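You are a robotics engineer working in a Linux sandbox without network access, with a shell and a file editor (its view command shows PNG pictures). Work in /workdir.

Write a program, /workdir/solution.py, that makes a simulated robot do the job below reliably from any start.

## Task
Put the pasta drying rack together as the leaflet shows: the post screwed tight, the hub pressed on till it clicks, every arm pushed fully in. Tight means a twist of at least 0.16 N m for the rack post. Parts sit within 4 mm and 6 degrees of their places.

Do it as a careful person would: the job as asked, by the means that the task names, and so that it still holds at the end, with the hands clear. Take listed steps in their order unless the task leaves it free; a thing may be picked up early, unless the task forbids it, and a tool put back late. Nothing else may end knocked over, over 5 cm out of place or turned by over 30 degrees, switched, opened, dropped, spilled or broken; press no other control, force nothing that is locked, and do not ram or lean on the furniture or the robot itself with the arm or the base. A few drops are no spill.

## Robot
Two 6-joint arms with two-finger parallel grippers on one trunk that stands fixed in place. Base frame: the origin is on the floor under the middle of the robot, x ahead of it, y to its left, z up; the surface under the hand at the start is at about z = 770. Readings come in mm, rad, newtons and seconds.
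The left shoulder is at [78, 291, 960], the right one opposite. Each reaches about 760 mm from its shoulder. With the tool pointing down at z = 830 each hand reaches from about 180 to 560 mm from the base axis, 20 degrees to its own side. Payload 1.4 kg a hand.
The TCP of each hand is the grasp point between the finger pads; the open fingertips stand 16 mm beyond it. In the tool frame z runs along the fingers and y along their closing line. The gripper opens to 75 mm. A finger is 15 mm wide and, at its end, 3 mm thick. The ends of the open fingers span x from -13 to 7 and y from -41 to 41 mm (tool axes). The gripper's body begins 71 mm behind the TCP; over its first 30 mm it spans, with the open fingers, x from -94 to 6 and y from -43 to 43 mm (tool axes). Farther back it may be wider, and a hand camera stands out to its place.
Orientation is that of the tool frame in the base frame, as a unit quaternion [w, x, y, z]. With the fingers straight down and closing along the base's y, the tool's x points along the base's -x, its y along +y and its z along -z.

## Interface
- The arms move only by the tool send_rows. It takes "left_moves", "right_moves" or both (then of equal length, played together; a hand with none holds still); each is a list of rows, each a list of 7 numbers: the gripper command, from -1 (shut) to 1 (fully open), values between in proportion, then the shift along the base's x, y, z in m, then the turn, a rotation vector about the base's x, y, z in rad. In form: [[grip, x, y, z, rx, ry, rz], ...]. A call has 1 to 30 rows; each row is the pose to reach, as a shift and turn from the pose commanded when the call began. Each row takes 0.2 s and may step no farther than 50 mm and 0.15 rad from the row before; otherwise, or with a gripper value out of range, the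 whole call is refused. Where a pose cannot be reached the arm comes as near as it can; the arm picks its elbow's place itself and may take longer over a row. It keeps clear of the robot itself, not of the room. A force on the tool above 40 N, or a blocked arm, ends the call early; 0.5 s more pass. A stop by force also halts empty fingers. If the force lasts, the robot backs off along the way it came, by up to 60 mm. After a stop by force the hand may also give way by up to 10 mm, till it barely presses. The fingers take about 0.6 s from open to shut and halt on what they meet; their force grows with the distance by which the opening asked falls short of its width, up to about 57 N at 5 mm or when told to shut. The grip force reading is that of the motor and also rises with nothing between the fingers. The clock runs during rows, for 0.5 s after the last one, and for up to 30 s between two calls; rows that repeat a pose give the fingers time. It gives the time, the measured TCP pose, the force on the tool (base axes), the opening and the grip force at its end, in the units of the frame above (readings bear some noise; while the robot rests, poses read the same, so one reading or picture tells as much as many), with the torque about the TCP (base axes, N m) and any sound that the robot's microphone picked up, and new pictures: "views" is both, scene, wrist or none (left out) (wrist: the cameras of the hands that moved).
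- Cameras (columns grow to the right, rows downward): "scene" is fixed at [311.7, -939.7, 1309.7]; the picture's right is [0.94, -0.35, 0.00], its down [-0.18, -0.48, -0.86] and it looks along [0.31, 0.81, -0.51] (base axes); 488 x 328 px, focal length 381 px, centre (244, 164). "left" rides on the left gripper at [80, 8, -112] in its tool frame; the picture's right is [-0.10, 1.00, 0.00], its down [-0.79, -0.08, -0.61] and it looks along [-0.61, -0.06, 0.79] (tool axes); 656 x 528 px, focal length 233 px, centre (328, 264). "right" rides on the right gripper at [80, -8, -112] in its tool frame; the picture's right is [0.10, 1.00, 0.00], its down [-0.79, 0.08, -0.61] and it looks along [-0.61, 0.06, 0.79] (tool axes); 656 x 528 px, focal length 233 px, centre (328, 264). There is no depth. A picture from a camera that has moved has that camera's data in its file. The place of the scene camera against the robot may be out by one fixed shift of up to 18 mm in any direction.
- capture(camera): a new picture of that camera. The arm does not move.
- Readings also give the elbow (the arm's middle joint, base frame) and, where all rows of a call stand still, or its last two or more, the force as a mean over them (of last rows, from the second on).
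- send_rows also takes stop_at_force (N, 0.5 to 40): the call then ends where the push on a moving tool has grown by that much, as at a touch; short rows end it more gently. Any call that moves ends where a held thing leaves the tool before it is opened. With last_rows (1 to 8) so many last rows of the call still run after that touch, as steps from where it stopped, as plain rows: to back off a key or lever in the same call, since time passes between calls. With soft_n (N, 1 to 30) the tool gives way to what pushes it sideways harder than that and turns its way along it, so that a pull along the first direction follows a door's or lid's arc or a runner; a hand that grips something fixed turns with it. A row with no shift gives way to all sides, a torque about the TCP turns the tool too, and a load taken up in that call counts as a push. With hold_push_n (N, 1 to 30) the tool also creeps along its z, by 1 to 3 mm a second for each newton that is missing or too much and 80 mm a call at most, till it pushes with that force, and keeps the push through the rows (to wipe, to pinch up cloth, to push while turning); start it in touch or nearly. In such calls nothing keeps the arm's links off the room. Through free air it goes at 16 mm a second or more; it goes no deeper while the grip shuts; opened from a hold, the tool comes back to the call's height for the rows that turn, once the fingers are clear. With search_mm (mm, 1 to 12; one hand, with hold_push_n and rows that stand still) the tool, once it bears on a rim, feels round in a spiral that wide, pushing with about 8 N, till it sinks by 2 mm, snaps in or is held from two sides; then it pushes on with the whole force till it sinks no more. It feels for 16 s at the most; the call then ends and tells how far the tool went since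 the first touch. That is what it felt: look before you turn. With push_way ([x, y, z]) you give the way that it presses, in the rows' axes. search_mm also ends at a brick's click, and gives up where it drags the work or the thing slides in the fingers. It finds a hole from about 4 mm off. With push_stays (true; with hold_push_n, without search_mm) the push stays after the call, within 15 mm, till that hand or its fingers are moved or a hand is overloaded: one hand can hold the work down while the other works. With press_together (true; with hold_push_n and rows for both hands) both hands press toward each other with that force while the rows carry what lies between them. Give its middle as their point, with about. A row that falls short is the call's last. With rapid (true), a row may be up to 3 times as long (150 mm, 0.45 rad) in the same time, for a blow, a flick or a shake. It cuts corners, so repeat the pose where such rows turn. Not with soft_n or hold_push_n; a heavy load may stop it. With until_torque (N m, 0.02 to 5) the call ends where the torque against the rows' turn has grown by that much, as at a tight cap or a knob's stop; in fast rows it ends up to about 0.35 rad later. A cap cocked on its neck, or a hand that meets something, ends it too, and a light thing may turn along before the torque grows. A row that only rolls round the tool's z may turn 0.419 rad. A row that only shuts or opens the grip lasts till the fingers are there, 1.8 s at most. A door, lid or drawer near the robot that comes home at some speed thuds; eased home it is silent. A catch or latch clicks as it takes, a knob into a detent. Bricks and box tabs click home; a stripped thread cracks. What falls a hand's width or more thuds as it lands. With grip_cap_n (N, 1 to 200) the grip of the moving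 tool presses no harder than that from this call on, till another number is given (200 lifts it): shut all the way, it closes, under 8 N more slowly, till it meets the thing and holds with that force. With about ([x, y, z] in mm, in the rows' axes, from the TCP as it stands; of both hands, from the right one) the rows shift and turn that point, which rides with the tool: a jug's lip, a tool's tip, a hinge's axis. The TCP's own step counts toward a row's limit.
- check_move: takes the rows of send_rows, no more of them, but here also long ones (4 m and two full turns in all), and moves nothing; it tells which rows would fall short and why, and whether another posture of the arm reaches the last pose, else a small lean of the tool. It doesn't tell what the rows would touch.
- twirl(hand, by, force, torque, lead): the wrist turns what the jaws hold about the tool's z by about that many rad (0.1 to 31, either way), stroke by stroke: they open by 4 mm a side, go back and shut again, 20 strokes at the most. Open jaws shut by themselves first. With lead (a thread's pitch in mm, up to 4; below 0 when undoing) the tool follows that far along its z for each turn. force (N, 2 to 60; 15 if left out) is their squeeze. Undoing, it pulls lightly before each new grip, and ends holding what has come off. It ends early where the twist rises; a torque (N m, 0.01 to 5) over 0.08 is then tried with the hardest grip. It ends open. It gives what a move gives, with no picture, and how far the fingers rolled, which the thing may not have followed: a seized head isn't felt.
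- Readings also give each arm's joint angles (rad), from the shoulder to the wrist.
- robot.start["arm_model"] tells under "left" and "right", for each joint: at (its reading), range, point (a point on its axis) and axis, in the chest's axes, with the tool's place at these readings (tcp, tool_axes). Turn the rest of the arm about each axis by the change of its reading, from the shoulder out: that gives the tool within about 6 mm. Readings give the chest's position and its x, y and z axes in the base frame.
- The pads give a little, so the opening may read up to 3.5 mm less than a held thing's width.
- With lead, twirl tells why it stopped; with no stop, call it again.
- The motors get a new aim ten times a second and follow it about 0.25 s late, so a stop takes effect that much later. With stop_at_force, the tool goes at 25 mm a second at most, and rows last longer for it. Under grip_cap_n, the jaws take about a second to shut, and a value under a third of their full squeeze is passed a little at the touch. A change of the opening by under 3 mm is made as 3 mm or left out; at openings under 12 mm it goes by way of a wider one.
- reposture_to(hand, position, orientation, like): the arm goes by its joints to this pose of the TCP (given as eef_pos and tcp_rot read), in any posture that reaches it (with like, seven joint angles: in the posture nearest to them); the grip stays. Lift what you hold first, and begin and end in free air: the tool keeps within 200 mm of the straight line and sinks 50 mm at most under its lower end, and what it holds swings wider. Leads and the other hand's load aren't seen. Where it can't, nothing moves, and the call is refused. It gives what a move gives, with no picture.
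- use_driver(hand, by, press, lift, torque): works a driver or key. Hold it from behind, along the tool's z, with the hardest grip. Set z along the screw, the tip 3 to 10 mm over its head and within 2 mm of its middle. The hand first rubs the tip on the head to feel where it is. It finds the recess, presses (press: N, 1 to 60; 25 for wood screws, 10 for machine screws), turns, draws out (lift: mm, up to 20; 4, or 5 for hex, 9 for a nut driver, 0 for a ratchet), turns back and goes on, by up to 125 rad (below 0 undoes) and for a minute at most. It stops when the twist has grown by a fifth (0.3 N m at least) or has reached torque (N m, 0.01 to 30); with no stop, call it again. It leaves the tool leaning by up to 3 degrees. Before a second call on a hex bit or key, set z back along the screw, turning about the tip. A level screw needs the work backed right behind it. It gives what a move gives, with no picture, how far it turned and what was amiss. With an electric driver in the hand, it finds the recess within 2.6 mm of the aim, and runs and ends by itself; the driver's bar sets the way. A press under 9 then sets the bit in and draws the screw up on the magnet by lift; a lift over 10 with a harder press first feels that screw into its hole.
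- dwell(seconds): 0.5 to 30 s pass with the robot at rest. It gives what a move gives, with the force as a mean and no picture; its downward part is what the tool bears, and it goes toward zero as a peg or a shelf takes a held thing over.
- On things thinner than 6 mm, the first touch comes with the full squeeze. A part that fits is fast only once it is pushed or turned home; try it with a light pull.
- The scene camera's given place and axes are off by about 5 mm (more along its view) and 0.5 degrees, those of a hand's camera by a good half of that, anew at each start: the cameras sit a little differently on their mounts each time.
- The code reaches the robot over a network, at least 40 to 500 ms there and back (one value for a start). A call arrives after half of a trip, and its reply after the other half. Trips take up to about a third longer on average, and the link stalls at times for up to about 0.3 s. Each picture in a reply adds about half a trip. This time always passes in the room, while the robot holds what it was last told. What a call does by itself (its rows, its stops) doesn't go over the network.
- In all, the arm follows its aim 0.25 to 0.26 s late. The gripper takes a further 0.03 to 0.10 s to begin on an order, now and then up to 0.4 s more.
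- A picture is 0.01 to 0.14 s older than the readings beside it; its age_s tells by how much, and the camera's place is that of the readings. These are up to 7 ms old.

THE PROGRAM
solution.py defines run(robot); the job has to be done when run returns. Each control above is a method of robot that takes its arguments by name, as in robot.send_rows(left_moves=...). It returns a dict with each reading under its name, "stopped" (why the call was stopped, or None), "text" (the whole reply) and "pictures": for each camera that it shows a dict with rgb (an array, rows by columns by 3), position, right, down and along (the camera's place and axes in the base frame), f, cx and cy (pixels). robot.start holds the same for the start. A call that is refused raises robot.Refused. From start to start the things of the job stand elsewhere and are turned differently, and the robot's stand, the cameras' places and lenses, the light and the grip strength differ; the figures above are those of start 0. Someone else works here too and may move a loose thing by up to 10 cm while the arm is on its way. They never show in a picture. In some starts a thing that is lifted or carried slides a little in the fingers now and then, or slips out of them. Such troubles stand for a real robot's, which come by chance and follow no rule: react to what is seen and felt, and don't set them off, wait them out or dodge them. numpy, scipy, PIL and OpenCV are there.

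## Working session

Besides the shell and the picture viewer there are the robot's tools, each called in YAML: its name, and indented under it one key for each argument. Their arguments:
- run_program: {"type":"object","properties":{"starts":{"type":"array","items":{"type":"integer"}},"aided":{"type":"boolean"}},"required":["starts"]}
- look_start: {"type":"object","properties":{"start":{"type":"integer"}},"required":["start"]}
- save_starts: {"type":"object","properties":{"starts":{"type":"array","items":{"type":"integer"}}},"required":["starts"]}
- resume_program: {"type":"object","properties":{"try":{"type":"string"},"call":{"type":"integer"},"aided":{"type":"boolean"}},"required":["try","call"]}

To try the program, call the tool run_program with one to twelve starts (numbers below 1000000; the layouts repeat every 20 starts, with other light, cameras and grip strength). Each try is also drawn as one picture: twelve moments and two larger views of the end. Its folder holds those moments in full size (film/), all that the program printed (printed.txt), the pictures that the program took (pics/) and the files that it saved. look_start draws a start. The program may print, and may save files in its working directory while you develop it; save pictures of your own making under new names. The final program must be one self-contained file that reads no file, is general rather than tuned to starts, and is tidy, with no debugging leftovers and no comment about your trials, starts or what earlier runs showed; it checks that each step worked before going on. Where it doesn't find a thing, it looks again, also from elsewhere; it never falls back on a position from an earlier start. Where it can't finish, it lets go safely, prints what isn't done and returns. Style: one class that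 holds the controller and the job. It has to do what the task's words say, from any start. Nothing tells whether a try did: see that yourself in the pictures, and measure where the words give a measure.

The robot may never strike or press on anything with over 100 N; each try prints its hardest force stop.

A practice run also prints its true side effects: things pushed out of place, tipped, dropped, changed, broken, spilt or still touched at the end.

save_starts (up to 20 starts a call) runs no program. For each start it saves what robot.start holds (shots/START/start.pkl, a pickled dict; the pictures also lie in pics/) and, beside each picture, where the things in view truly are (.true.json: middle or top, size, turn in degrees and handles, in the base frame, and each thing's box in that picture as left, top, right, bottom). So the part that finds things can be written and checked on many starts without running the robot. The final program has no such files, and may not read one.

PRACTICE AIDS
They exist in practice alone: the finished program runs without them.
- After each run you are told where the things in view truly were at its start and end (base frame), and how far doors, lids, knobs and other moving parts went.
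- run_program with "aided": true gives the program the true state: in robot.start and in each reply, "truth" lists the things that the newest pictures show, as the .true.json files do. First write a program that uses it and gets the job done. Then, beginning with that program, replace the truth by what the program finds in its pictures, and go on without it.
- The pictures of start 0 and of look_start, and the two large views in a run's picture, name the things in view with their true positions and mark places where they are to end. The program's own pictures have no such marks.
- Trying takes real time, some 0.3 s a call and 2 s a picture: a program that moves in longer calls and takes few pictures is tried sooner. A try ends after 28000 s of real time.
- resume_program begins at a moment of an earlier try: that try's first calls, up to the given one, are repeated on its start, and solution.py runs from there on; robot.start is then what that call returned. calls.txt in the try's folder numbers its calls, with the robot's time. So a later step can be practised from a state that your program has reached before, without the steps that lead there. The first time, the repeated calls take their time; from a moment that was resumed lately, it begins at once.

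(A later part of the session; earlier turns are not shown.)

```bash
cd /workdir && cat src/c_vis.py src/d_arm.py
```

```text
# ---------------------------------------------------------------- pictures

def make_view(picture):
    rgb = picture["rgb"].astype(np.float32)
    return Record(tones=cv2.GaussianBlur(rgb, (0, 0), 0.6) / 128, size=np.array(rgb.shape[1::-1]), f=picture["f"],
                  centre=np.array([picture["cx"], picture["cy"]]) - 0.5,
                  pose=frame(picture["position"], axes_from(picture["right"], picture["down"], picture["along"])))


def project(points, f, centre):
    """Pixels of points given in a camera's frame."""
    return centre + f * points[..., :2] / np.maximum(points[..., 2:], 1.0)


def in_picture(view, points):
    pixels = project(points, view.f, view.centre)
    return (points[..., 2] > 15) & np.all((pixels > 3) & (pixels < view.size - 4), axis=-1)


def sample(image, pixels):
    return cv2.remap(image, pixels.astype(np.float32), None, cv2.INTER_CUBIC, borderMode=cv2.BORDER_REPLICATE)


def hidden(points, shape, pose, grown):
    """Which points the shape hides, all in the camera's frame; it is grown by so many mm for each point."""
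    back = inverse(pose)
    eye, rays = back[:3, 3], points @ back[:3, :3].T
    found = np.zeros(len(points), bool)
    for piece in shape.solids:
        share = np.clip(rays @ (piece.middle - eye) / np.sum(rays ** 2, axis=1), 0, 1)
        near = np.flatnonzero(np.linalg.norm(eye + share[:, None] * rays - piece.middle, axis=1) < piece.radius)
        rate = rays[near] @ piece.faces[:, :3].T
        cut = (grown[near, None] - piece.faces[:, :3] @ eye - piece.faces[:, 3]) / np.where(np.abs(rate) < 1e-9, 1e-9, rate)
        found[near] |= np.where(rate < 0, cut, 0).max(axis=1, initial=0) < np.where(rate >= 0, cut, 1).min(axis=1, initial=1)
    return found


def find_edges(view, pixels, normals, width):
    """The offset along each normal to the clearest edge nearby, and how strong that edge is."""
    offsets = np.arange(-width - 1.5, width + 1.6, 0.5)
    along = normals[:, ::-1] * [1, -1]
    spots = pixels[:, None] + offsets[:, None] * normals[:, None]
    profile = sum(sample(view.tones, spots + k * along[:, None]) for k in (-1.2, 0, 1.2)) / 3
    slope = profile[:, 2:] - profile[:, :-2]
    grey = slope.mean(axis=2)
    strength = np.sqrt(grey ** 2 + 9 * np.sum((slope - grey[..., None]) ** 2, axis=2))
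    before, middle, after = strength[:, :-2], strength[:, 1:-1], strength[:, 2:]
    offsets = offsets[2:-2]
    score = np.where((middle >= before) & (middle > after), middle * np.exp(-(offsets / width) ** 2), 0.0)
    best, rows = score.argmax(axis=1), np.arange(len(pixels))
    before, middle, after = before[rows, best], middle[rows, best], after[rows, best]
    fine = 0.25 * (after - before) / np.maximum(2 * middle - before - after, 1e-6)
    return offsets[best] + np.clip(fine, -0.5, 0.5), np.where(score[rows, best] > 0, middle, 0.0)


def mark_edges(view, shapes, poses, count, width):
    """Pairs the visible edge points of the first count shapes with the nearest edges in the picture."""
    edges = [edges_seen_from(shape, inverse(pose)[:3, 3]) for shape, pose in zip(shapes[:count], poses)]
    body = np.repeat(np.arange(count), [len(part) for part in edges])
    edges = np.vstack(edges)
    points, steps = np.einsum("nij,nkj->kni", poses[body, :3, :3], edges.reshape(-1, 2, 3))
    points = points + poses[body, :3, 3]
    pixels = project(points, view.f, view.centre)
    along = project(points + steps, view.f, view.centre) - pixels
    spacing = np.linalg.norm(along, axis=1)
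    keep = np.flatnonzero(in_picture(view, points) & (spacing > 0.3))
    for index, (shape, pose) in enumerate(zip(shapes, poses)):
        keep = keep[~hidden(points[keep], shape, pose, np.where(body[keep] == index, -0.25, 1.0))]
    normals = along[keep, ::-1] * [-1, 1] / spacing[keep, None]
    offset, strength = find_edges(view, pixels[keep], normals, width) if len(keep) else (np.zeros(0), np.zeros(0))
    return (body[keep], edges[keep], pixels[keep] + offset[:, None] * normals, normals,
            np.clip((strength - 0.02) / 0.08, 0, 1), np.minimum(spacing[keep] / 3, 1))


def settle(misses, x, spread, worth, scales, tolerance):
    """One robust least-squares step: an x that makes the misses small and is itself small beside its spread.

    Misses that are large beside the scales, which are taken in turn, count for little. Returns x and what is still missed.
    """
    miss = misses(x)
    slopes = np.column_stack([(misses(x + 1e-3 * step) - miss) / 1e-3 for step in np.diag(spread)])
    move = np.zeros(len(x))
    for scale in scales:
        weight = worth / (1 + ((miss + slopes @ move) / scale) ** 2) ** 2 / (tolerance + 0.75 * scale) ** 2
        move = -np.linalg.solve(slopes.T @ (slopes * weight[:, None]) + np.eye(len(x)), slopes.T @ (weight * miss) + x / spread)
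    return x + move * spread, miss + slopes @ move


def fit(views, shapes, count, place, spread, widths, start=None):
    """Fits a scene to the edges in its pictures, searching ever narrower bands of the given widths in pixels.

    place(x) gives the poses of all shapes in each camera's frame, and x is expected to be zero within the spread.
    The first count shapes are measured; the others only hide them. For each measured shape the result tells how
    many of its edge points were in view (shown) and how many of them lie on an edge of the picture (matched), and
    the same for its ends: the edges that run across its axis.
    """
    x = np.zeros(len(spread)) if start is None else start
    for width in widths:
        marks = [mark_edges(view, own, poses, count, width) for view, own, poses in zip(views, shapes, place(x))]
        shot = np.repeat(np.arange(len(views)), [len(mark[0]) for mark in marks])
        body, edges, found, normals, clear, worth = (np.concatenate(column) for column in zip(*marks))
        f, centre = np.array([[view.f] for view in views])[shot], np.array([view.centre for view in views])[shot]

        def misses(guess):
            poses = place(guess)[shot, body]
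            seen = np.einsum("nij,nj->ni", poses[:, :3, :3], edges[:, :3]) + poses[:, :3, 3]
            return np.sum((project(seen, f, centre) - found) * normals, axis=1)

        x, miss = settle(misses, x, spread, worth * clear, np.geomspace(width, max(0.4, width / 5), 6), 0.7)
    agree, across = (np.abs(miss) < 1.0) & (clear > 0.3), np.abs(edges[:, 5]) < 0.5 * np.linalg.norm(edges[:, 3:], axis=1)
    shown, matched, ends_shown, ends_matched = (np.bincount(body, worth * among, count) for among in (1, agree, across, across & agree))
    return Record(x=x, shown=shown, matched=matched, ends_shown=ends_shown, ends_matched=ends_matched)


def share_found(result, members):
    """How much of the outline of each group of shapes a fit has found; a short outline counts for less."""
    return members @ result.matched / (members @ result.shown + 8)


def has_ends(result, k):
    return result.ends_matched[k] >= 0.6 * result.ends_shown[k] + 2


def likeness(result, k):
    """The share of a shape's outline that a fit has found, with its ends counted thrice: any two lines may pass for a rod's sides."""
    return (result.matched[k] + 2 * result.ends_matched[k]) / (result.shown[k] + 2 * result.ends_shown[k] + 8)


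def find_landmarks(view, gripper, tool):
    """Rays to the distinct spots of the picture that are not on the gripper, and a description of each."""
    grey = cv2.createCLAHE(3.0, (6, 6)).apply(np.clip(view.tones.mean(axis=2) * 128, 0, 255).astype(np.uint8))
    spots, descriptions = cv2.SIFT_create(2500, contrastThreshold=0.02).detectAndCompute(grey, None)
    rays = unit(np.column_stack([(cv2.KeyPoint_convert(spots) - view.centre) / view.f, np.ones(len(spots))]))
    free = ~hidden(400 * rays, gripper, tool, np.full(len(rays), 4.0))
    return Record(rays=rays[free], descriptions=descriptions[free])


def shared_rays(first, second):
    """The rays to the landmarks that two pictures have in common."""
    pairs = cv2.BFMatcher().knnMatch(first.descriptions, second.descriptions, k=2)
    clear = [best for best, runner_up in pairs if best.distance < 0.8 * runner_up.distance]
    return first.rays[[match.queryIdx for match in clear]], second.rays[[match.trainIdx for match in clear]]


def ray_misses(first, second, rays):
    """By how many degrees each pair of rays from two cameras fails to meet."""
    line, a, b = unit(second[:3, 3] - first[:3, 3]), rays[0] @ first[:3, :3].T, rays[1] @ second[:3, :3].T
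    return np.cross(a, b) @ line / np.sqrt(2.001 - (a @ line) ** 2 - (b @ line) ** 2) / DEG


# The work area seen from above, as a grid of cells.
CELL = 3.0
PLAN = np.stack(np.meshgrid(np.arange(240, 820, CELL), np.arange(-700, 700, CELL), [0.0], indexing="ij"), axis=-1)[:, :, 0]


def plan_of(view, camera, tool, gripper, height, slant):
    """Which cells the picture shows within the slant, their colour, and how far each looks like board, wood and marble."""
    back = inverse(camera)
    points = carry(back, PLAN + Z * height)
    known = in_picture(view, points) & (np.linalg.norm(points, axis=2) < slant * (camera[2, 3] - height))
    known[known] = ~hidden(points[known], gripper, back @ tool, np.full(known.sum(), 2.0))
    r, g, b = cv2.split(np.log(np.maximum(sample(view.tones, project(points, view.f, view.centre)), 0) + 0.1))
    red, yellow = r - g, r - b
    not_blue = known & (yellow > -0.2)
    if not_blue.sum() < 500:
        return None
    board = not_blue & (red < np.percentile(red[not_blue], 8) + 0.06)
    red, yellow, blue, bright = (layer - np.median(layer[board]) for layer in (red, yellow, b, r))
    glare = np.clip((r - 0.66) / 0.05, 0, 1)
    wood = np.clip(np.maximum(yellow / 0.12 - 0.5, bright / 0.15 - 1.7), glare, 1)
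    marble = np.clip(red / 0.04 - 0.6, glare, 1) * np.clip((0.17 - yellow) / 0.06, 0, 1) * np.clip(blue / 0.1, 0, 1)
    return {"known": known, "board": board, "wood": wood, "marble": marble, "colour": np.dstack([yellow / 0.2, bright / 0.4])}


def board_area(plans):
    """The cells within the outline of the largest stretch of board."""
    votes = sum(plan["board"] - 0.3 * plan["known"] for plan in plans if plan)
    cells = cv2.morphologyEx((votes > 0).astype(np.uint8), cv2.MORPH_OPEN, np.ones((5, 5), np.uint8))
    outline = max(cv2.findContours(cells, cv2.RETR_EXTERNAL, cv2.CHAIN_APPROX_SIMPLE)[0], key=cv2.contourArea)
    return cv2.fillConvexPoly(np.zeros_like(cells), cv2.convexHull(outline), 1)


def cells_of(points):
    """The column and the row of the plan under each point."""
    return (points[..., 1::-1] - PLAN[0, 0, 1::-1]) / CELL


def find_patches(plan, kind):
    """Places and yaws at which a patch of the kind's stuff and size stands out from its surroundings, the clearest first."""
    known = plan["known"]
    rows, columns = np.nonzero(known)
    layers = np.dstack([plan[kind.stuff] * known, known, plan["colour"]]).astype(np.float32)
    middle = np.array([columns.max() + columns.min(), rows.max() + rows.min()]) / 2
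    size = int(np.hypot(np.ptp(rows), np.ptp(columns))) + 1
    (long, wide), (end, side) = (np.round(np.array(sizes) / CELL).astype(int) for sizes in (kind.inner, kind.outer))
    best, yaws = np.zeros(known.shape, np.float32), np.zeros(known.shape)
    for yaw in np.arange(0, 180, 3) * DEG if long > wide else np.arange(0, 90, 30) * DEG:
        axes = np.array([[np.cos(yaw), -np.sin(yaw)], [np.sin(yaw), np.cos(yaw)]])
        warp = np.column_stack([axes, size / 2 - axes @ middle])
        turned = cv2.warpAffine(layers, warp, (size, size))
        core, rim = cv2.blur(turned, (2 * wide + 1, 3)), cv2.blur(turned, (3, 3))

        def alike(inside, outside):
            contrast = np.minimum(np.hypot(*cv2.split(inside[..., 2:] - outside[..., 2:])), 1)
            return outside[..., 0] * (1 - contrast) + 0.5 * (1 - outside[..., 1])

        sides = np.maximum(*[cv2.blur(alike(core, np.roll(rim, way * side, 1)), (1, 2 * long + 1)) for way in (1, -1)])
        ends = sum(alike(np.roll(core, way * long, 0), np.roll(core, way * end, 0)) for way in (1, -1)) / 2
        score = cv2.blur(core[..., 0] + 0.3 * (1 - core[..., 1]), (1, 2 * long + 1)) - 0.6 * (sides + ends)
        score = cv2.GaussianBlur(score, (0, 0), 0.2 * (side - wide), sigmaY=0.3 * (end - long))
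        score = cv2.warpAffine(score, warp, known.shape[::-1], flags=cv2.INTER_LINEAR | cv2.WARP_INVERSE_MAP)
        yaws[score > best] = yaw
        best = np.maximum(best, score)
    peaks = (best > 0.4) & (best == cv2.dilate(best, np.ones((4 * wide + 11,) * 2, np.uint8)))
    return sorted(zip(best[peaks], PLAN[peaks], yaws[peaks]), key=lambda peak: -peak[0])


# ---------------------------------------------------------------- the arms' joints

JOINTS = [0, 1, 3, 4, 5, 6]
STIFFNESS = np.array([80.0, 80.0, 80.0, 11.0, 11.0, 11.0])        # N m per rad
DEAD_BAND = np.array([0.45, 1.4, 0.9, 1.0, 0.85, 0.75]) * DEG     # how far a sliding joint trails its aim
STRETCHED, STRAIGHTEST = 0.245, 0.44                              # the elbow of the stretched arm, and its limit short of that


def make_chain(model, chest):
    chain = Record(at=np.array(model["at"])[JOINTS], points=carry(chest, model["point"])[JOINTS],
                   axes=unit(np.array(model["axis"])[JOINTS]) @ chest[:3, :3].T,
                   tool=chest @ frame(model["tcp"], axes_from(*model["tool_axes"])))
    chain.low, chain.high = (np.array(model["range"])[JOINTS] + [0.03, -0.03]).T
    chain.low[2] = STRAIGHTEST
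    return chain


def links(chain, joints):
    """The tool's pose, and a point and the axis of each joint."""
    moved, points, axes = np.eye(4), [], []
    for point, axis, angle in zip(chain.points, chain.axes, joints - chain.at):
        points.append(moved[:3, :3] @ point + moved[:3, 3])
        axes.append(moved[:3, :3] @ axis)
        swing = turn(axis * angle)
        moved = moved @ frame(point - swing @ point, swing)
    return moved @ chain.tool, np.array(points), np.array(axes)


def forward(chain, joints):
    return links(chain, joints)[0]


def jacobian(chain, joints, point=ZERO):
    """How a point of the tool shifts and the tool turns with each joint."""
    tool, points, axes = links(chain, joints)
    return np.vstack([np.cross(axes, carry(tool, point) - points).T, axes.T])


def solve(chain, pose, seed, low, high):
    """The joints within the limits that come nearest to the pose, and by how many mm they miss it."""
    joints, weight = np.clip(seed, low, high), np.array([1, 1, 1, 200, 200, 200.0])
    for _ in range(40):
        miss = step_between(forward(chain, joints), pose) * weight
        slopes = np.vstack([jacobian(chain, joints) * weight[:, None], 7 * np.eye(6)])
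        step = lsq_linear(slopes, np.r_[miss, ZERO, ZERO], (low - joints, high - joints), method="bvls").x
        joints = np.clip(joints + step * 0.3 / max(np.abs(step).max(), 0.3), low, high)
        if np.abs(step).max() < 3e-4:
            break
    return joints, length(miss)


def poses_between(start, end, pace):
    step = step_between(start, end)
    count = int(max(length(step[:3]), 270 * length(step[3:])) / pace) + 1
    return [nudged(start, step * share) for share in np.arange(1, count + 1) / count]
```

```bash
cd /workdir && cat src/e_ctl.py
```

```text
# ---------------------------------------------------------------- the controller and the job

BOARD_LEVEL, BOARD_THICKNESS = 779.0, 9.5
ROOM = 35.0                                                       # the clearance that a travelling hand tries to keep
MISREAD = np.repeat([0.3, 3.5], 3) * DEG                          # how far a joint may be from its reading
PLAY = 0.4 * DEG                                                  # how far a joint may differ from its corrected reading
CLEAR, LIKELY, FAINT = 0.7, 0.6, 0.35                             # shares of an outline that must be found
WIDE, NEAR = (14, 9, 6, 4, 2.5, 2), (6, 4, 2.5, 2)                # bands in which edges are sought

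# A stance is (distance before a target, height over it, pitch in degrees).
OVERVIEWS = [((550, 320), (80, 230, 74)), ((500, -10), (110, 240, 70)), ((580, 95), (150, 120, 45))]
SEARCH_STANCES = [(80, 200, 72), (130, 200, 62), (180, 200, 55), (120, 300, 55), (200, 300, 45)]
STUD_STANCES = [(90, 66, 40), (120, 75, 35), (160, 90, 30)]
TENON_STANCES = [(130, 7, 25), (160, 15, 30), (200, 20, 25)]
RACK_STANCES = [(90, 110, 55), (110, 100, 48), (110, 70, 45), (160, 70, 45), (200, 70, 35)]

# The holds by which the rack is turned, with their height over the board and the pull that lightens it.
POST_HOLD = Record(height=100.0, pitch=15 * DEG, width=27.0, lift=3.0, tolerance=(5, 20))
KNOB_HOLD = Record(height=POST_SEAT + POST_SHOULDER + KNOB_GRIP + 1, pitch=40 * DEG, width=26.4, lift=4.5, tolerance=(4, 3))
FOOT_TORQUE = 1.0                                                 # N m with which the foot turns on the board
TIGHT = 0.7                                                       # N m: far more than is asked, and than friction can feign
PRESS_REACH, WORK_REACH = 455.0, 495.0                            # the rack from the nearer shoulder: for the hub, for the arms
HANDY = 450.0                                                     # how far from its shoulder a hand picks things up best
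POST_GRIPS = [(88, 90), (96, 86), (102, 82), (98, 82), (101, 80), (88, 94)]   # distance and pitch, so that the camera clears the board
ARM_GRIP = 97.5                                                   # from an arm's nose
ARM_FORCES = (10, 10, 10, 11, 11, 12, 12, 13, 13, 13)
MOST_SETBACKS = 20
OUTWARD = 8 * DEG                                                 # how far the hands at the hub lean apart


class RackBuilder:
    """Controls both arms and does the job. A setback is raised as a RuntimeError, and the step is then tried anew.

    Each part has a parent (the board, a hand or another part) and its local pose in that parent. An arm's true joints
    are its readings, plus an offset found at the outset, plus the slack that its last picture showed.
    """

    def __init__(self, robot):
        self.robot, self.now, self.heard = robot, robot.start, ""
        self.hands = [self.make_hand(index, name, side) for index, (name, side) in enumerate((("left", 1), ("right", -1)))]
        self.board = Record(name="board", parent=None, local=frame(Z * BOARD_LEVEL), kind=Record(middle=ZERO), area=None, cradles=[])
        names = ["foot", "post", "hub"] + [f"arm {k + 1}" for k in range(8)]
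        self.parts = [Record(name=name, kind=KINDS[name.split()[0]], parent=self.board, local=None, lost=True,
                             fast=False, seat=None, troubles=0, misses=0, pushes=0) for name in names]
        self.foot, self.post, self.hub, *self.arms = self.parts
        self.press_place, self.work_place, self.inspected = None, None, False

    def make_hand(self, index, name, side):
        chest = frame(self.now["chest position"], axes_from(*self.now["chest axes"]))
        chain = make_chain(self.now["arm_model"][name], chest)
        tool = pose_from(self.now[name + "_eef_pos"], self.now[name + "_tcp_rot"])
        plumb = solve(chain, tool_frame(chain.points[0] + [300, 0, 100], 0.0, np.pi / 2), chain.at, chain.low, chain.high)[0]
        return Record(name=name, index=index, side=side, chain=chain, base=chain.points[0], plumb=plumb,
                      mount=inverse(tool) @ make_view(self.now["pictures"][name]).pose, offset=np.zeros(6), shift=ZERO,
                      slack=np.zeros(6), aim=None, adrift=True, landing=None, opening=75.0, hold=None)

    def set_offset(self, hand, offset):
        """The wrist's offsets turn the tool, but the readings are gauged to be right at the TCP when it hangs plumb.

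        The larger that shift, the farther from the stretched arm the readings cease to be of use.
        """
        hand.offset = offset
        hand.shift = (forward(hand.chain, hand.plumb) - forward(hand.chain, hand.plumb + offset * np.repeat([0, 1], 3)))[:3, 3]
        hand.chain.low[2] = np.clip(STRETCHED + 0.016 * abs(hand.shift[0]), STRAIGHTEST, 0.6)

    # ------------------------------------------------------------ where things are

    def call(self, control, **arguments):
        self.now = getattr(self.robot, control)(**arguments)
        self.heard += "".join(line for line in self.now["text"].splitlines() if line.startswith("heard"))

    def joints(self, hand):
        """The joint readings, sharpened by the finer reading of the tool's pose."""
        coarse = np.array(self.now[hand.name + "_joint angles"])[JOINTS]
        tool = pose_from(self.now[hand.name + "_eef_pos"], self.now[hand.name + "_tcp_rot"])
        weight = np.array([8, 8, 8, 1000, 1000, 1000.0])
        miss = step_between(forward(hand.chain, coarse), tool) * weight
        slopes = jacobian(hand.chain, coarse) * weight[:, None]
        return coarse + np.linalg.solve(slopes.T @ slopes + 1500 ** 2 * np.eye(6), slopes.T @ miss)

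    def tool(self, hand, joints=None, slack=None):
        joints, slack = self.joints(hand) if joints is None else joints, hand.slack if slack is None else slack
        return shifted(forward(hand.chain, joints + hand.offset + slack), hand.shift)

    def gap(self, hand):
        return self.now[hand.name + "_finger_gap"]

    def other(self, hand):
        return self.hands[1 - hand.index]

    def by_distance(self, place):
        return sorted(self.hands, key=lambda hand: level_distance(hand.base, place))

    def pose(self, thing, tools=None):
        if thing in self.hands:
            return self.tool(thing) if tools is None else tools[thing.index]
        return thing.local if thing.parent is None else self.pose(thing.parent, tools) @ thing.local

    def middle(self, part):
        return carry(self.pose(part), part.kind.middle)

    def level(self):
        return self.board.local[2, 3]

    def floor(self, place):
        """The height of the board there, or of the table beside it."""
        return self.level() - BOARD_THICKNESS * (not sample(self.board.area, cells_of(place[None, None])).item())

    def balls(self, part):
        return carry_beads(self.pose(part), part.kind.beads)

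    def attach(self, part, parent):
        part.local, part.parent = inverse(self.pose(parent)) @ self.pose(part), parent

    def held(self, hand):
        return next((part for part in self.parts if part.parent is hand), None)

    def rides_on(self, part, thing):
        return part is thing or part in self.parts and self.rides_on(part.parent, thing)

    def known(self):
        lost = [part for part in self.parts if part.lost]
        return [part for part in self.parts if not any(self.rides_on(part, other) for other in lost)]

    def rack(self):
        """The foot with all that has been put onto it."""
        return [part for part in self.parts if self.rides_on(part, self.foot)]

    # ------------------------------------------------------------ reach and room

    def solve(self, hand, pose, seed=None):
        """The joint readings at which the tool comes nearest to the pose, and by how many mm it misses."""
        error = hand.offset + hand.slack
        seed = self.joints(hand) if seed is None else seed
        joints, miss = solve(hand.chain, shifted(pose, -hand.shift), seed + error, hand.chain.low + error, hand.chain.high + error)
        return joints - error, miss

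    def reach(self, hand, pose, seed=None):
        joints, miss = self.solve(hand, pose, seed)
        if miss > 6:
            raise RuntimeError(f"the {hand.name} hand cannot reach {pose[:3, 3].round()}")
        return joints

    def clearance(self, hand, spare=(), opening=None, floor=None):
        """A function that tells how far the hand and its load, at a tool pose, stay from all but the spared things.

        A rack that is lost from sight is taken to stand near where it was.
        """
        load, other = self.held(hand), self.other(hand)
        own = [hand_beads(load.kind.width if load else opening or hand.opening)]
        own = np.vstack(own + [carry_beads(load.local, load.kind.beads)] if load else own)
        unsure = self.rack() if self.foot.lost and self.foot.local is not None else []
        others = np.vstack([self.balls(part) + [0, 0, 0, 30 * (part in unsure)] for part in self.known() + unsure if part not in (load, *spare)]
                           + [carry_beads(self.tool(other), hand_beads(other.opening) + [0, 0, 0, 15])] * (other not in spare)
                           + [beads(0, [hand.base])])

        def room(tool):
            balls = carry_beads(tool, own)
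            return min(gaps_between(balls, others).min(), (balls[:, 2] - balls[:, 3]).min() - (floor or self.level()))
        return room

    def can_reach(self, hand, *poses, spare=0.1):
        """Whether the hand reaches the poses with so much to spare before the elbow is stretched or the wrist bent fully back."""
        least = [max(STRAIGHTEST + spare, hand.chain.low[2] + 0.08), hand.chain.low[3] + spare]
        solutions = (self.solve(hand, pose) for pose in poses)
        return all(miss < 1.5 and all(joints[2:4] >= least) for joints, miss in solutions)

    def facing(self, hand, target, stance, outward=0.0):
        """The tool's pose in a stance toward the target, swung by so many degrees away from the other hand."""
        distance, height, pitch = stance
        yaw = bearing(target - hand.base) - hand.side * outward * DEG
        return tool_frame(target - distance * heading(yaw) + Z * height, yaw, pitch * DEG)

    def viewpoint(self, hand, target, stances):
        """The first pose in one of the stances toward the target that the hand reaches with room to spare, or None."""
        room = self.clearance(hand)
        poses = (self.facing(hand, target, stance, outward) for stance in stances for outward in (15, 30, 0, 45))
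        return next((pose for pose in poses if room(pose) > 15 and self.can_reach(hand, pose)), None)

    # ------------------------------------------------------------ moves

    def take_command(self, hand):
        """Gives the arm an aim that is known exactly: the pose in which it stands."""
        hand.aim = np.clip(self.joints(hand), hand.chain.low, hand.chain.high)
        pose = forward(hand.chain, hand.aim)
        try:
            self.call("reposture_to", hand=hand.name, position=pose[:3, 3].tolist(), like=np.insert(hand.aim, 2, 0).tolist(),
                      orientation=np.roll(Rotation.from_matrix(pose[:3, :3]).as_quat(), 1).tolist())
            hand.adrift = False
        except self.robot.Refused:
            hand.adrift = True

    def play(self, *tracks, may_stop=False, **options):
        """Plays (hand, joint aims) tracks of equal length together, adding rows wherever a step is too long."""
        tracks = [(hand, np.clip([hand.aim, *aims], hand.chain.low, hand.chain.high)) for hand, aims in tracks]
        marks, times = np.arange(len(tracks[0][1])), []
        for k in marks[:-1]:
            steps = [step_between(forward(hand.chain, aims[k]), forward(hand.chain, aims[k + 1])) for hand, aims in tracks]
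            pieces = int(max(max(length(step[:3]) / 44, length(step[3:]) / 0.135) for step in steps)) + 1
            times += list(k + np.arange(1, pieces + 1) / pieces)
        for first in range(0, len(times), 30):
            moves = {}
            for hand, aims in tracks:
                start = forward(hand.chain, hand.aim)
                rows = np.column_stack([np.interp(times[first:first + 30], marks, column) for column in aims.T])
                steps = np.array([step_between(start, forward(hand.chain, row)) for row in rows]) / [1000, 1000, 1000, 1, 1, 1]
                moves[hand.name + "_moves"] = np.insert(steps, 0, hand.opening / 37.5 - 1, axis=1).tolist()
                hand.aim = rows[-1]
            self.call("send_rows", **moves, **options)
            trouble = self.now["stopped"] or ("out of reach" in self.now["text"] and "a row was out of reach")
            if trouble:
                for hand, _ in tracks:
                    self.take_command(hand)
                if may_stop:
                    return False
                raise RuntimeError(trouble)
        return True

    def set_opening(self, hand, opening):
        if min(opening, 75.0) != hand.opening:
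            hand.opening = min(opening, 75.0)
            self.play((hand, [hand.aim]))

    def give(self, hand, joints, force=ZERO, torque=ZERO, point=ZERO):
        """How far the joints give when the hand exerts a force (N) at a point of the tool, and a torque (N m)."""
        return jacobian(hand.chain, joints + hand.offset, point).T @ np.r_[force / 1000, torque] / STIFFNESS

    def twist(self, hand):
        """The torque about the upright through the TCP that the strain in the joints stands for."""
        joints = self.joints(hand)
        likely = np.array([0.004, 0.004, 0.004, 0.3, 0.3, 2.0])
        slopes = jacobian(hand.chain, joints + hand.offset).T * likely / (STIFFNESS * DEAD_BAND)[:, None]
        return likely[5] * np.linalg.solve(slopes.T @ slopes + np.eye(6), slopes.T @ ((hand.aim - joints) / DEAD_BAND))[5]

    def neutral(self, hand, joints):
        """The aim at which the joints would rest there under the hand's load, were there no friction."""
        load = self.held(hand)
        return joints + self.give(hand, joints, Z * load.kind.weight, point=carry(load.local, load.kind.middle)) if load else joints

    def relax(self, *hands):
        self.play(*[(hand, [self.neutral(hand, self.joints(hand))] * 2) for hand in hands])

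    def follow(self, hand, path, **wrench):
        """Takes the joints along the path, leading each by its dead band while it moves."""
        reached, lead, aims = self.joints(hand), np.zeros(6), []
        for joints in path:
            moving = np.abs(joints - reached) > 0.15 * DEG
            lead, reached = np.where(moving, np.sign(joints - reached), lead), np.where(moving, joints, reached)
            aims.append(self.neutral(hand, joints) + lead * DEAD_BAND + self.give(hand, joints, **wrench))
        self.play((hand, aims + [aims[-1]] * 2 + [self.neutral(hand, path[-1])]))

    def move(self, hand, *poses, pace=25.0, **wrench):
        """Takes the tool through the poses in straight lines, as far as it reaches."""
        path, start = [self.joints(hand)], self.tool(hand)
        for end in poses:
            for pose in poses_between(start, end, pace):
                path.append(self.solve(hand, pose, path[-1])[0])
            start = end
        self.follow(hand, path[1:-1] + [(path[-2] + path[-1]) / 2, path[-1]], **wrench)

    def withdraw(self, hand, distance):
        tool = self.tool(hand)
        self.move(hand, shifted(tool, -distance * tool[:3, 2]))

    def travel(self, hand, goal):
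        """Takes the tool to the goal by the shortest way that keeps clear of the parts and of the other hand."""
        if hand.adrift:
            self.take_command(hand)
        hand.landing, room = None, self.clearance(hand)
        nodes = [self.joints(hand), self.reach(hand, goal)]
        for joints, pose in zip(list(nodes), (self.tool(hand), goal)):
            back = 90 * unit((hand.base - pose[:3, 3]) * [1, 1, 0])
            up = Z * max(60.0, self.level() + 300 - pose[2, 3])
            nodes += [self.solve(hand, shifted(pose, shift), joints)[0] for shift in (Z * 70, up, back + Z * 40, back + up)]
        nodes.append(self.solve(hand, self.resting(hand))[0])

        def leg(start, end):
            step = step_between(self.tool(hand, nodes[start]), self.tool(hand, nodes[end]))
            count = int(max(length(step[:3]) / 32, length(step[3:]) / 0.12, np.abs(nodes[end] - nodes[start]).max() / 0.15)) + 1
            return np.linspace(nodes[start], nodes[end], count + 1)

        costs, least = np.zeros((2, len(nodes), len(nodes)))
        for start, end in zip(*np.triu_indices(len(nodes), 1)):
            rooms = np.array([room(self.tool(hand, joints)) for joints in leg(start, end)])
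            costs[start, end] = len(rooms) + np.sum((np.maximum(ROOM - rooms, 0) / 6) ** 2)
            least[start, end] = least[end, start] = rooms.min()
        following = shortest_path(costs, directed=False, indices=1, return_predecessors=True)[1]
        path, start = [], 0
        while start != 1:
            if least[start, following[start]] < min(3, room(self.tool(hand)), room(goal)) - 3:
                raise RuntimeError(f"the {hand.name} hand has no clear way to {goal[:3, 3].round()}")
            path += list(leg(start, following[start]))
            start = following[start]
        self.follow(hand, path[1:-1] + [(path[-2] + path[-1]) / 2, path[-1]])

    def resting(self, hand):
        return tool_frame(np.array([330, hand.side * 380, self.level() + 230]), 0.0, 65 * DEG)

    def park(self, hand):
        if length(self.tool(hand)[:3, 3] - self.resting(hand)[:3, 3]) > 40:
            self.travel(hand, self.resting(hand))

    def land(self, hand, goal, way, beyond=0.0):
        """Runs up to the goal along the way, and beyond it, with every joint sliding so that friction acts alike each time.

        What the joints fall short of a goal in free air is made up for in the landings that follow.
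        """
        start = self.joints(hand)
        there, past = (self.reach(hand, shifted(goal, way * distance)) for distance in (0, beyond))
        run_up = there - self.solve(hand, shifted(goal, -15 * way), there)[0]
        gain = 0.6 if hand.landing else 1.0
        hand.landing = hand.landing or Record(sides=np.where(run_up < -0.3 * DEG, -1.0, 1.0), fix=np.zeros(6))
        sides = hand.landing.sides
        back = there - sides * np.maximum(np.abs(run_up), np.repeat([0.8, 1.6], 3) * DEG)
        aims = [self.neutral(hand, start + (back - start) * share) + np.sign(back - start) * DEAD_BAND for share in (0.5, 1, 1, 1)]
        aims += [self.neutral(hand, joints) + sides * DEAD_BAND for joints in [*np.linspace(back, there, 5), (there + past) / 2, past, past]]
        self.play((hand, aims + hand.landing.fix))
        if not beyond:
            hand.landing.fix = hand.landing.fix + gain * (past - self.joints(hand))

    def land_within(self, hand, goal, way, tolerance):
        """Lands up to three times, till the TCP is within the (level, upright) tolerance of the goal."""
        for _ in range(3):
            miss = self.tool(hand)[:3, 3] - goal[:3, 3]
            if length(miss[:2]) > tolerance[0] or abs(miss[2]) > tolerance[1]:
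                self.land(hand, goal, way)
```

```bash
cd /workdir && cat src/f_see.py src/h_run.py src/z_dev.py
```

```text
    # ------------------------------------------------------------ seeing

    def shoot(self, *hands):
        """New pictures from these hands, with the state of both hands at that moment."""
        self.play(*[(hand, [hand.aim]) for hand in hands], views="wrist")
        return Record(views=[(hand, make_view(self.now["pictures"][hand.name])) for hand in hands],
                      joints=[self.joints(hand) for hand in self.hands], slack=[hand.slack for hand in self.hands],
                      grippers=[gripper_shape(self.gap(hand)) for hand in self.hands])

    def tools_at(self, moment):
        return [self.tool(*state) for state in zip(self.hands, moment.joints, moment.slack)]

    def camera_at(self, moment):
        hand = moment.views[0][0]
        return self.tools_at(moment)[hand.index] @ hand.mount

    def adjust(self, moments, measured, loose, widths, play=PLAY, misread=0.0):
        """Fits the joints and the loose (thing, doubt) pairs to the edges of the measured parts.

        Nothing changes until the result's accept() is called.
        """
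        parts = measured + [part for part in self.known() if part not in measured]
        shots = [(k, hand, view) for k, moment in enumerate(moments) for hand, view in moment.views]
        spread = np.zeros((1 + len(moments), 2, 6))
        spread[0] = misread
        for k, hand, _ in shots:
            spread[1 + k, hand.index] = play
        spread = np.vstack([spread.reshape(-1, 6)] + [amount for _, amount in loose])
        state = np.vstack([hand.offset for hand in self.hands] + [moment.slack for moment in moments] + [np.zeros((len(loose), 6))])
        free, before = spread > 0, [thing.local for thing, _ in loose]
        pivots = [Z * thing.seat.depth / 2 if thing.parent in self.parts else thing.kind.middle for thing, _ in loose]

        def apply(x):
            values = state.copy()
            values[free] = x
            values = iter(values)
            for hand in self.hands:
                self.set_offset(hand, next(values))
            for moment in moments:
                moment.slack = [next(values), next(values)]
            for (thing, _), local, pivot in zip(loose, before, pivots):
                thing.local = varied(local, next(values), pivot)

        def place(x):
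            apply(x)
            tools = [self.tools_at(moment) for moment in moments]
            return np.array([inverse(tools[k][hand.index] @ hand.mount) @ np.array([self.pose(part, tools[k]) for part in parts] + tools[k])
                             for k, hand, _ in shots])

        shapes = [[part.kind.shape for part in parts] + moments[k].grippers for k, _, _ in shots]
        result = fit([view for _, _, view in shots], shapes, len(measured), place, spread[free], widths, state[free])
        result.accept, result.undo = lambda: apply(result.x), lambda: apply(state[free])
        result.undo()
        return result

    def slide_to_ends(self, moment, part, amount):
        """Moves the part along its axis to where its outline fits best, if its ends are found there."""
        local, shifts, fits, scores = part.local, np.arange(-part.kind.slide, part.kind.slide + 1, 4.0), [], []
        if part.parent in self.parts:
            shifts = shifts[shifts >= min(0, self.depth(part) - part.seat.depth - 2)]
        for shift in shifts:
            part.local = local @ frame(Z * shift)
            fits.append(self.adjust([moment], [part], [(part, amount)], (9, 5, 2.5), 0.0))
            misses = fits[-1].shown[0] - fits[-1].matched[0] + fits[-1].ends_shown[0]
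            scores.append(fits[-1].ends_matched[0] - 0.4 * misses - 2 * bool(shift))
        best, part.local = fits[np.argmax(scores)], local
        if has_ends(best, 0):
            best.accept()

    def look(self, hands, loose, widths=NEAR, measured=None, least=FAINT):
        """Measures the loose (part, doubt) pairs in new pictures, and returns those parts that it didn't recognise.

        Until the first of them fits, it is also tried from the edges of its doubt. And as a part's sides fit wherever
        it has slid along its axis, ends that are not found are sought along it.
        """
        moment, measured, (subject, amount) = self.shoot(*hands), measured or self.known(), loose[0]
        families = np.array([[self.rides_on(part, thing) for part in measured] for thing, _ in loose])
        steps = [np.zeros(6)] + [far * step for far in (3, -3, 7, -7) for step in np.diag(amount)[[5, 4, 3, 0, 1]] if step.any()]
        local, first = subject.local, self.adjust([moment], measured, loose, widths)
        best = first
        for step in steps:
            if share_found(best, families)[0] < CLEAR:
                subject.local = varied(local, step, subject.kind.middle)
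                result = self.adjust([moment], measured, [(thing, 2 * spread) for thing, spread in loose], WIDE)
                if share_found(result, families)[0] > share_found(best, families)[0] + 0.03:
                    best = result
        sliding = [(part, spread) for part, spread in loose if spread[2] > 0.6]
        for part, spread in sliding:
            if not has_ends(best, measured.index(part)):
                best.accept()
                self.slide_to_ends(moment, part, spread)
                best = self.adjust([moment], measured, loose, NEAR)
        first.undo()
        unseen = [part for (part, _), share in zip(loose, share_found(best, families)) if share <= least]
        unseen += [part for part, _ in sliding if best.ends_matched[measured.index(part)] < 0.3 * best.ends_shown[measured.index(part)] - 1]
        if subject not in unseen:
            self.adopt(moment, best)
        return unseen

    def rethink(self, moment, part, changes, amount, widths=NEAR):
        """Fits the part as it is and after each change of its pose, takes the best fit, and tells whether that needed a change."""
        local, measured, fits = part.local, self.rack() if part in self.rack() else [part], []
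        family = np.array([self.rides_on(other, part) for other in measured])
        for change in [np.eye(4)] + changes:
            part.local = local @ change
            fits.append(self.adjust([moment], measured, [(part, amount)], widths))
        scores = np.array([family @ (2 * result.matched - result.shown) for result in fits])
        scores[0] += max(5, 0.03 * family @ fits[0].shown)
        self.adopt(moment, fits[scores.argmax()])
        return scores.argmax() > 0

    def adopt(self, moment, result):
        result.accept()
        for hand, _ in moment.views:
            hand.slack = moment.slack[hand.index]

    def confirm(self, hands, loose, widths=NEAR, measured=None):
        """Looks, and gives a part up as lost if it isn't seen in its place, unless it is fast or in a hand."""
        for part in self.look(hands, loose, widths, measured):
            if not part.fast and part.parent not in self.hands:
                self.attach(part, self.board)
                part.lost = True
            raise RuntimeError(f"the {part.name} is not seen where it should be")

    def plan_at(self, moment, height, slant=1.9):
        hand, view = moment.views[0]
        tool, gripper = self.tools_at(moment)[hand.index], moment.grippers[hand.index]
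        return plan_of(view, tool @ hand.mount, tool, gripper, self.level() + height, slant)

    def is_taken(self, part, eye):
        """Whether the part would lie mostly inside another one, or be just one of its own kind as the eye sees it."""
        balls = self.balls(part)
        inside = np.zeros(len(balls), bool)
        for other in self.known():
            others = self.balls(other)
            if other.kind is part.kind and other.parent is self.board:
                others[:, :3] = eye + (others[:, :3] - eye) * (balls[:, 2].mean() - eye[2]) / (others[:, 2:3] - eye[2])
            inside |= gaps_between(balls, others).min(axis=1) < -balls[:, 3] / 2
        return inside.mean() > 0.4

    def sight(self, moment, part, fallen):
        """Poses in which the lost part's outline fits a patch of its stuff in the picture, each with the share that fits and the eye.

        A part that may have fallen is also sought farther out, tilted, and on top of something.
        """
        kind, last, slack, sightings = part.kind, part.local, moment.slack, []
        plan, eye = self.plan_at(moment, kind.height, 2.5 if fallen else 1.9), self.camera_at(moment)[:3, 3]
        for _, place, yaw in find_patches(plan, kind)[:12] if plan else []:
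            if part is self.foot and last is not None:
                yaw = bearing(last[:3, 0])
            rises = (0, 15) if fallen and kind.fallen.any() else (0,)
            for angle, rise, widths in product(yaw + np.array(kind.yaws) * DEG, rises, (WIDE, NEAR)):
                ray = eye - Z * self.level() - place
                part.local = lying(kind, place + ray * rise / ray[2], angle, kind.height)
                if not self.is_taken(part, eye):
                    result = self.adjust([moment], [part], [(part, 2 * kind.loose + fallen * kind.fallen)], widths, 0.7 * PLAY)
                    result.accept()
                    sightings.append((likeness(result, 0), part.local, eye))
                    moment.slack = slack
        part.local = last
        return sightings

    def spot_lost(self, moments, fallen=False):
        for kind in KINDS.values():
            lost = [part for part in self.parts if part.lost and part.kind is kind]
            sightings = [one for moment in moments for one in self.sight(moment, lost[0], fallen)] if lost else []
            for share, local, eye in sorted(sightings, key=lambda one: -one[0]):
                if lost and share > kind.sure:
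                    part, last = lost[0], lost[0].local
                    part.local = local
                    if self.is_taken(part, eye):
                        part.local = last
                    else:
                        lost.pop(0).lost = False

    def calibrate_mount(self, hand, moments):
        """Finds how the camera sits on the hand from the outline of the open fingers."""
        views = [view for moment in moments for owner, view in moment.views if owner is hand]
        result = fit(views, [[OPEN_FINGERS]] * len(views), 1, lambda x: np.array([[inverse(nudged(hand.mount, x))]] * len(views)),
                     doubt(2.5, 2.5, 2.5, 0.25, 0.25, 0.25), WIDE)
        hand.mount = nudged(hand.mount, result.x)

    def calibrate_roughly(self, moments):
        """Finds the joints' offsets with which the rays to the landmarks of the room meet."""
        landmarks = [find_landmarks(view, moment.grippers[hand.index], inverse(hand.mount))
                     for moment in moments for hand, view in moment.views]
        pairs = [(a, b, shared_rays(landmarks[a], landmarks[b])) for a, b in combinations(range(len(moments)), 2)]

        def misses(guess):
            for hand, offset in zip(self.hands, guess.reshape(2, 6)):
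                self.set_offset(hand, offset)
            cameras = [self.camera_at(moment) for moment in moments]
            return np.concatenate([ray_misses(cameras[a], cameras[b], rays) for a, b, rays in pairs])

        offsets = np.zeros(12)
        for scale in np.geomspace(10, 0.5, 12):
            offsets = settle(misses, offsets, np.tile(MISREAD, 2), 0.5, [scale] * 3, 1.0)[0]
        misses(offsets)

    def calibrate_finely(self, moments):
        """Finds the parts in the pictures, and fits them and the joints' offsets to all the pictures at once."""
        self.spot_lost(moments)
        parts = self.known()
        if parts:
            loose = [(part, part.kind.loose) for part in parts] + [(self.board, doubt(z=3))]
            result = self.adjust(moments, parts, loose, WIDE, 0.7 * PLAY, MISREAD)
            result.accept()
            for part, share in zip(parts, share_found(result, np.eye(len(parts)))):
                part.lost = share < LIKELY

    def survey(self):
        """Looks over the work area with both hands, corrects their cameras and joints by it, and finds the parts."""
        moments = []
        for hand in self.hands:
            self.take_command(hand)
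        for hand in self.hands:
            for (x, y), stance in OVERVIEWS:
                self.travel(hand, self.facing(hand, np.array([x, hand.side * y, self.level()]), stance))
                moments.append(self.shoot(hand))
            self.park(hand)
            self.calibrate_mount(hand, moments)
        self.calibrate_roughly(moments)
        for _ in range(3):
            self.calibrate_finely(moments)
        self.board.area = board_area([self.plan_at(moment, 0) for moment in moments])
        self.search(fallen=False)
        self.board.cradles = [self.balls(part) + [0, 0, 0, 12] for part in self.known() if part.kind.lies]

    def search(self, fallen):
        """Looks for the lost parts, first where they were last and then all over the work area."""
        targets = [self.middle(part) for part in self.parts if part.lost and part.local is not None]
        targets += [np.array([x, side * y, 0.0]) for (x, y), _ in OVERVIEWS for side in (-1, 1)]
        for target in targets:
            for hand in self.by_distance(target):
                if not any(part.lost for part in self.parts):
                    return
                pose = self.viewpoint(hand, np.r_[target[:2], self.level()], SEARCH_STANCES)
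                if pose is not None and not self.held(hand):
                    self.travel(hand, pose)
                    self.take_stock(self.shoot(hand), fallen)
                    self.park(hand)

    def take_stock(self, moment, fallen):
        """Checks the loose parts that the picture shows well, and looks in it for the lost ones."""
        parts = self.known()
        if parts:
            result = self.adjust([moment], parts, [], WIDE)
            result.accept()
            for part, shown, matched in zip(parts, result.shown, result.matched):
                part.lost = part.parent is self.board and shown > 30 and matched < 0.2 * shown
        self.spot_lost([moment], fallen)



def run(robot):
    RackBuilder(robot).run()

# ---------------------------------------------------------------- development harness
import pickle, time, traceback
np.set_printoptions(precision=2, suppress=True, linewidth=220, formatter={'float': lambda v: f'{round(v, 2) + 0:g}'})
STD = ('stops so far', 't:', 'left_', 'right_', 'chest', 'left joints', 'right joints')


import builtins
LOG = None


def print(*a, **k):
    if LOG is None or (a and isinstance(a[0], str) and a[0].startswith(('Setback', 'Not fitted', 'The rack', '!'))):
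        builtins.print(*a, **k)
    if LOG is not None:
        builtins.print(*a, **k, file=LOG, flush=True)


def to_file():
    global LOG
    LOG = open('log.txt', 'w')


class Dev(RackBuilder):
    n = 0

    def call(self, control, **a):
        super().call(control, **a)
        self.n += 1
        o = self.now
        extra = [l for l in o['text'].split('\n') if not l.startswith(STD)]
        if control != 'capture' and (extra or o['stopped']):
            print(('!' if 'thud' in str(extra) or o['stopped'] else '') + f'  [{self.n}] t={o["t"]}', control, str(o['stopped'])[:50], str(extra)[:90])

    def save(self, name):
        pickle.dump({k: v for k, v in self.__dict__.items() if k not in ('robot', 'seen')}, open(name + '.snap', 'wb'))

    @classmethod
    def restore(cls, robot, path):
        s = cls.__new__(cls)
        s.__dict__.update(pickle.load(open(path, 'rb')))
        s.robot = robot
        if robot is not None:
            s.now = robot.start
        for part in s.parts:
            part.kind = KINDS[part.name.split()[0]]
            part.__dict__.setdefault('misses', 0), part.__dict__.setdefault('pushes', 0)
            part.seat = part.seat and next(x for x in [STUD, TENON] + HOLES if x.name == part.seat.name)
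        s.__dict__.setdefault('press_place', None)
        for hand in s.hands:
            if not hasattr(hand, 'landing'):
                hand.landing = None
            if not hasattr(hand, 'plumb'):
                hand.shift, c = ZERO, hand.chain
                hand.plumb = solve(c, tool_frame(c.points[0] + [300, 0, 100], 0.0, np.pi / 2), c.at, c.low, c.high)[0]
            hand.hold = hand.hold and (POST_HOLD if hand.hold.height < 200 else KNOB_HOLD)
        return s

    def calibrate_roughly(self, moments):
        self.moments = moments
        self.save('survey')
        del self.moments
        super().calibrate_roughly(moments)

    def take_stock(self, moment, fallen):
        self.moment = moment
        self.save(f's{self.n:04d}')
        del self.moment
        super().take_stock(moment, fallen)
        print(f'  [{self.n}] stock', ' '.join(f'{p.name[0]}:' + ('lost' if p.lost else ','.join(f'{v:.0f}' for v in self.middle(p))) for p in self.parts))

    def report(self):
        print('level', round(self.level(), 1), 'offsets', [h.offset / DEG for h in self.hands])
        print(' '.join(f'{p.name[0]}:' + ('lost' if p.lost else ','.join(f'{v:.0f}' for v in self.middle(p))) for p in self.parts))

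    def next_step(self):
        step = super().next_step()
        if step is None:
            return None

        def logged():
            print(f'== {step.__name__} call {self.n} t {self.now["t"]}', 'rack', None if self.foot.local is None else self.centre())
            self.save(f'c{self.n:04d}_{step.__name__}')
            try:
                step()
            except RuntimeError:
                print('   ', [f'{f.name}:{f.lineno}' for f in traceback.extract_tb(__import__('sys').exc_info()[2])][1:], 'call', self.n)
                raise
            if step.__name__ == 'survey':
                self.report()
        return logged

    def adjust(self, moments, measured, loose, *a, **k):
        r = super().adjust(moments, measured, loose, *a, **k)
        self.fits.append((r, measured))
        return r

    fits = []

    def shoot(self, *hands):
        m = self.seen = super().shoot(*hands)
        if self.pending:
            self.spec = self.pending
            self.pending = None
            self.save(f'l{self.n:04d}')
        return m

    pending = None

    def look(self, hands, loose, widths=NEAR, measured=None, least=FAINT):
        self.pending = (hands, loose, widths, measured)
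        before = [self.pose(p) for p, _ in loose]
        locs = [p.local for p, _ in loose]
        del self.fits[:]
        out = super().look(hands, loose, widths, measured, least)
        txt = ''
        for (p, _), l0 in list(zip(loose, locs))[:3]:
            m = measured or self.known()
            r = RackBuilder.adjust(self, [self.seen], m, [], (2,), 1e-5) if not out else max([f[0] for f in self.fits if f[1] == m], key=lambda r: r.matched.sum())
            sh = share_found(r, np.array([self.rides_on(q, p) for q in m]))
            d = inverse(l0) @ p.local
            txt += f' {p.name}:{sh:.2f} e{r.ends_matched[m.index(p)]:.0f}/{r.ends_shown[m.index(p)]:.0f} {np.r_[carry(d, p.kind.middle) - p.kind.middle, turn_of(d[:3, :3]) / DEG].round(1)}'
            if p.seat is not None and p.parent is not self.board and self.owner(p.seat) in self.known():
                q = inverse(self.mouth(p.seat)) @ self.pose(p)
                txt += f' AT {q[:3, 3].round(1)} tilt {(q[:2, 2] / DEG).round(1)}'
        print(f'  [{self.n}] look', ''.join(h.name[0] for h in hands), f'x{len(self.fits)}', txt, 'slack', [round(float(np.abs(h.slack).max() / DEG), 1) for h in hands], 'LOST' if out else '')
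        return out

    def rethink(self, moment, part, *a):
        del self.fits[:]
        out = super().rethink(moment, part, *a)
        if part in self.arms:
            k = self.rack().index(part)
            print(f'  [{self.n}] home? {part.name} depth {self.depth(part):.1f} skew {self.skew(part):.1f} pushes {part.pushes}', [round(float(r.matched[k] / max(r.shown[k], 1)), 2) for r, _ in self.fits])
        else:
            print(('!' if out else '') + f'  [{self.n}] mistaken {part.name} {out}', [round(float(np.sum(2 * r.matched - r.shown))) for r, _ in self.fits])
        return out

    def land(self, hand, goal, way, beyond=0.0):
        super().land(hand, goal, way, beyond)
        print(f'  [{self.n}] land', hand.name[0], (self.tool(hand)[:3, 3] - goal[:3, 3] - way * beyond).round(1))

    def push(self, hand, forces):
        out = []
        try:
            for f, d in zip(forces, super().push(hand, forces)):
                out.append(f'{f}:{d:.1f}')
                yield d
        finally:
            print(f'  [{self.n}] push', ' '.join(out))

    def stroke(self, hand, yaw, shift):
        y0, c0 = yaw_of(self.tool(hand)), self.centre()
        tw = super().stroke(hand, yaw, shift)
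        print(f'  [{self.n}] stroke {hand.name[0]} {y0 / DEG:.0f}->{yaw / DEG:.0f} got {yaw_of(self.tool(hand)) / DEG:.0f} twist {tw:.2f} shift {shift[:2].round()} moved {(self.centre() - c0)[:2].round()} at {self.centre()[:2].round()}')
        return tw

    def twist(self, hand):
        self.strained = (hand.aim - self.joints(hand)) / DEG
        return super().twist(hand)
```

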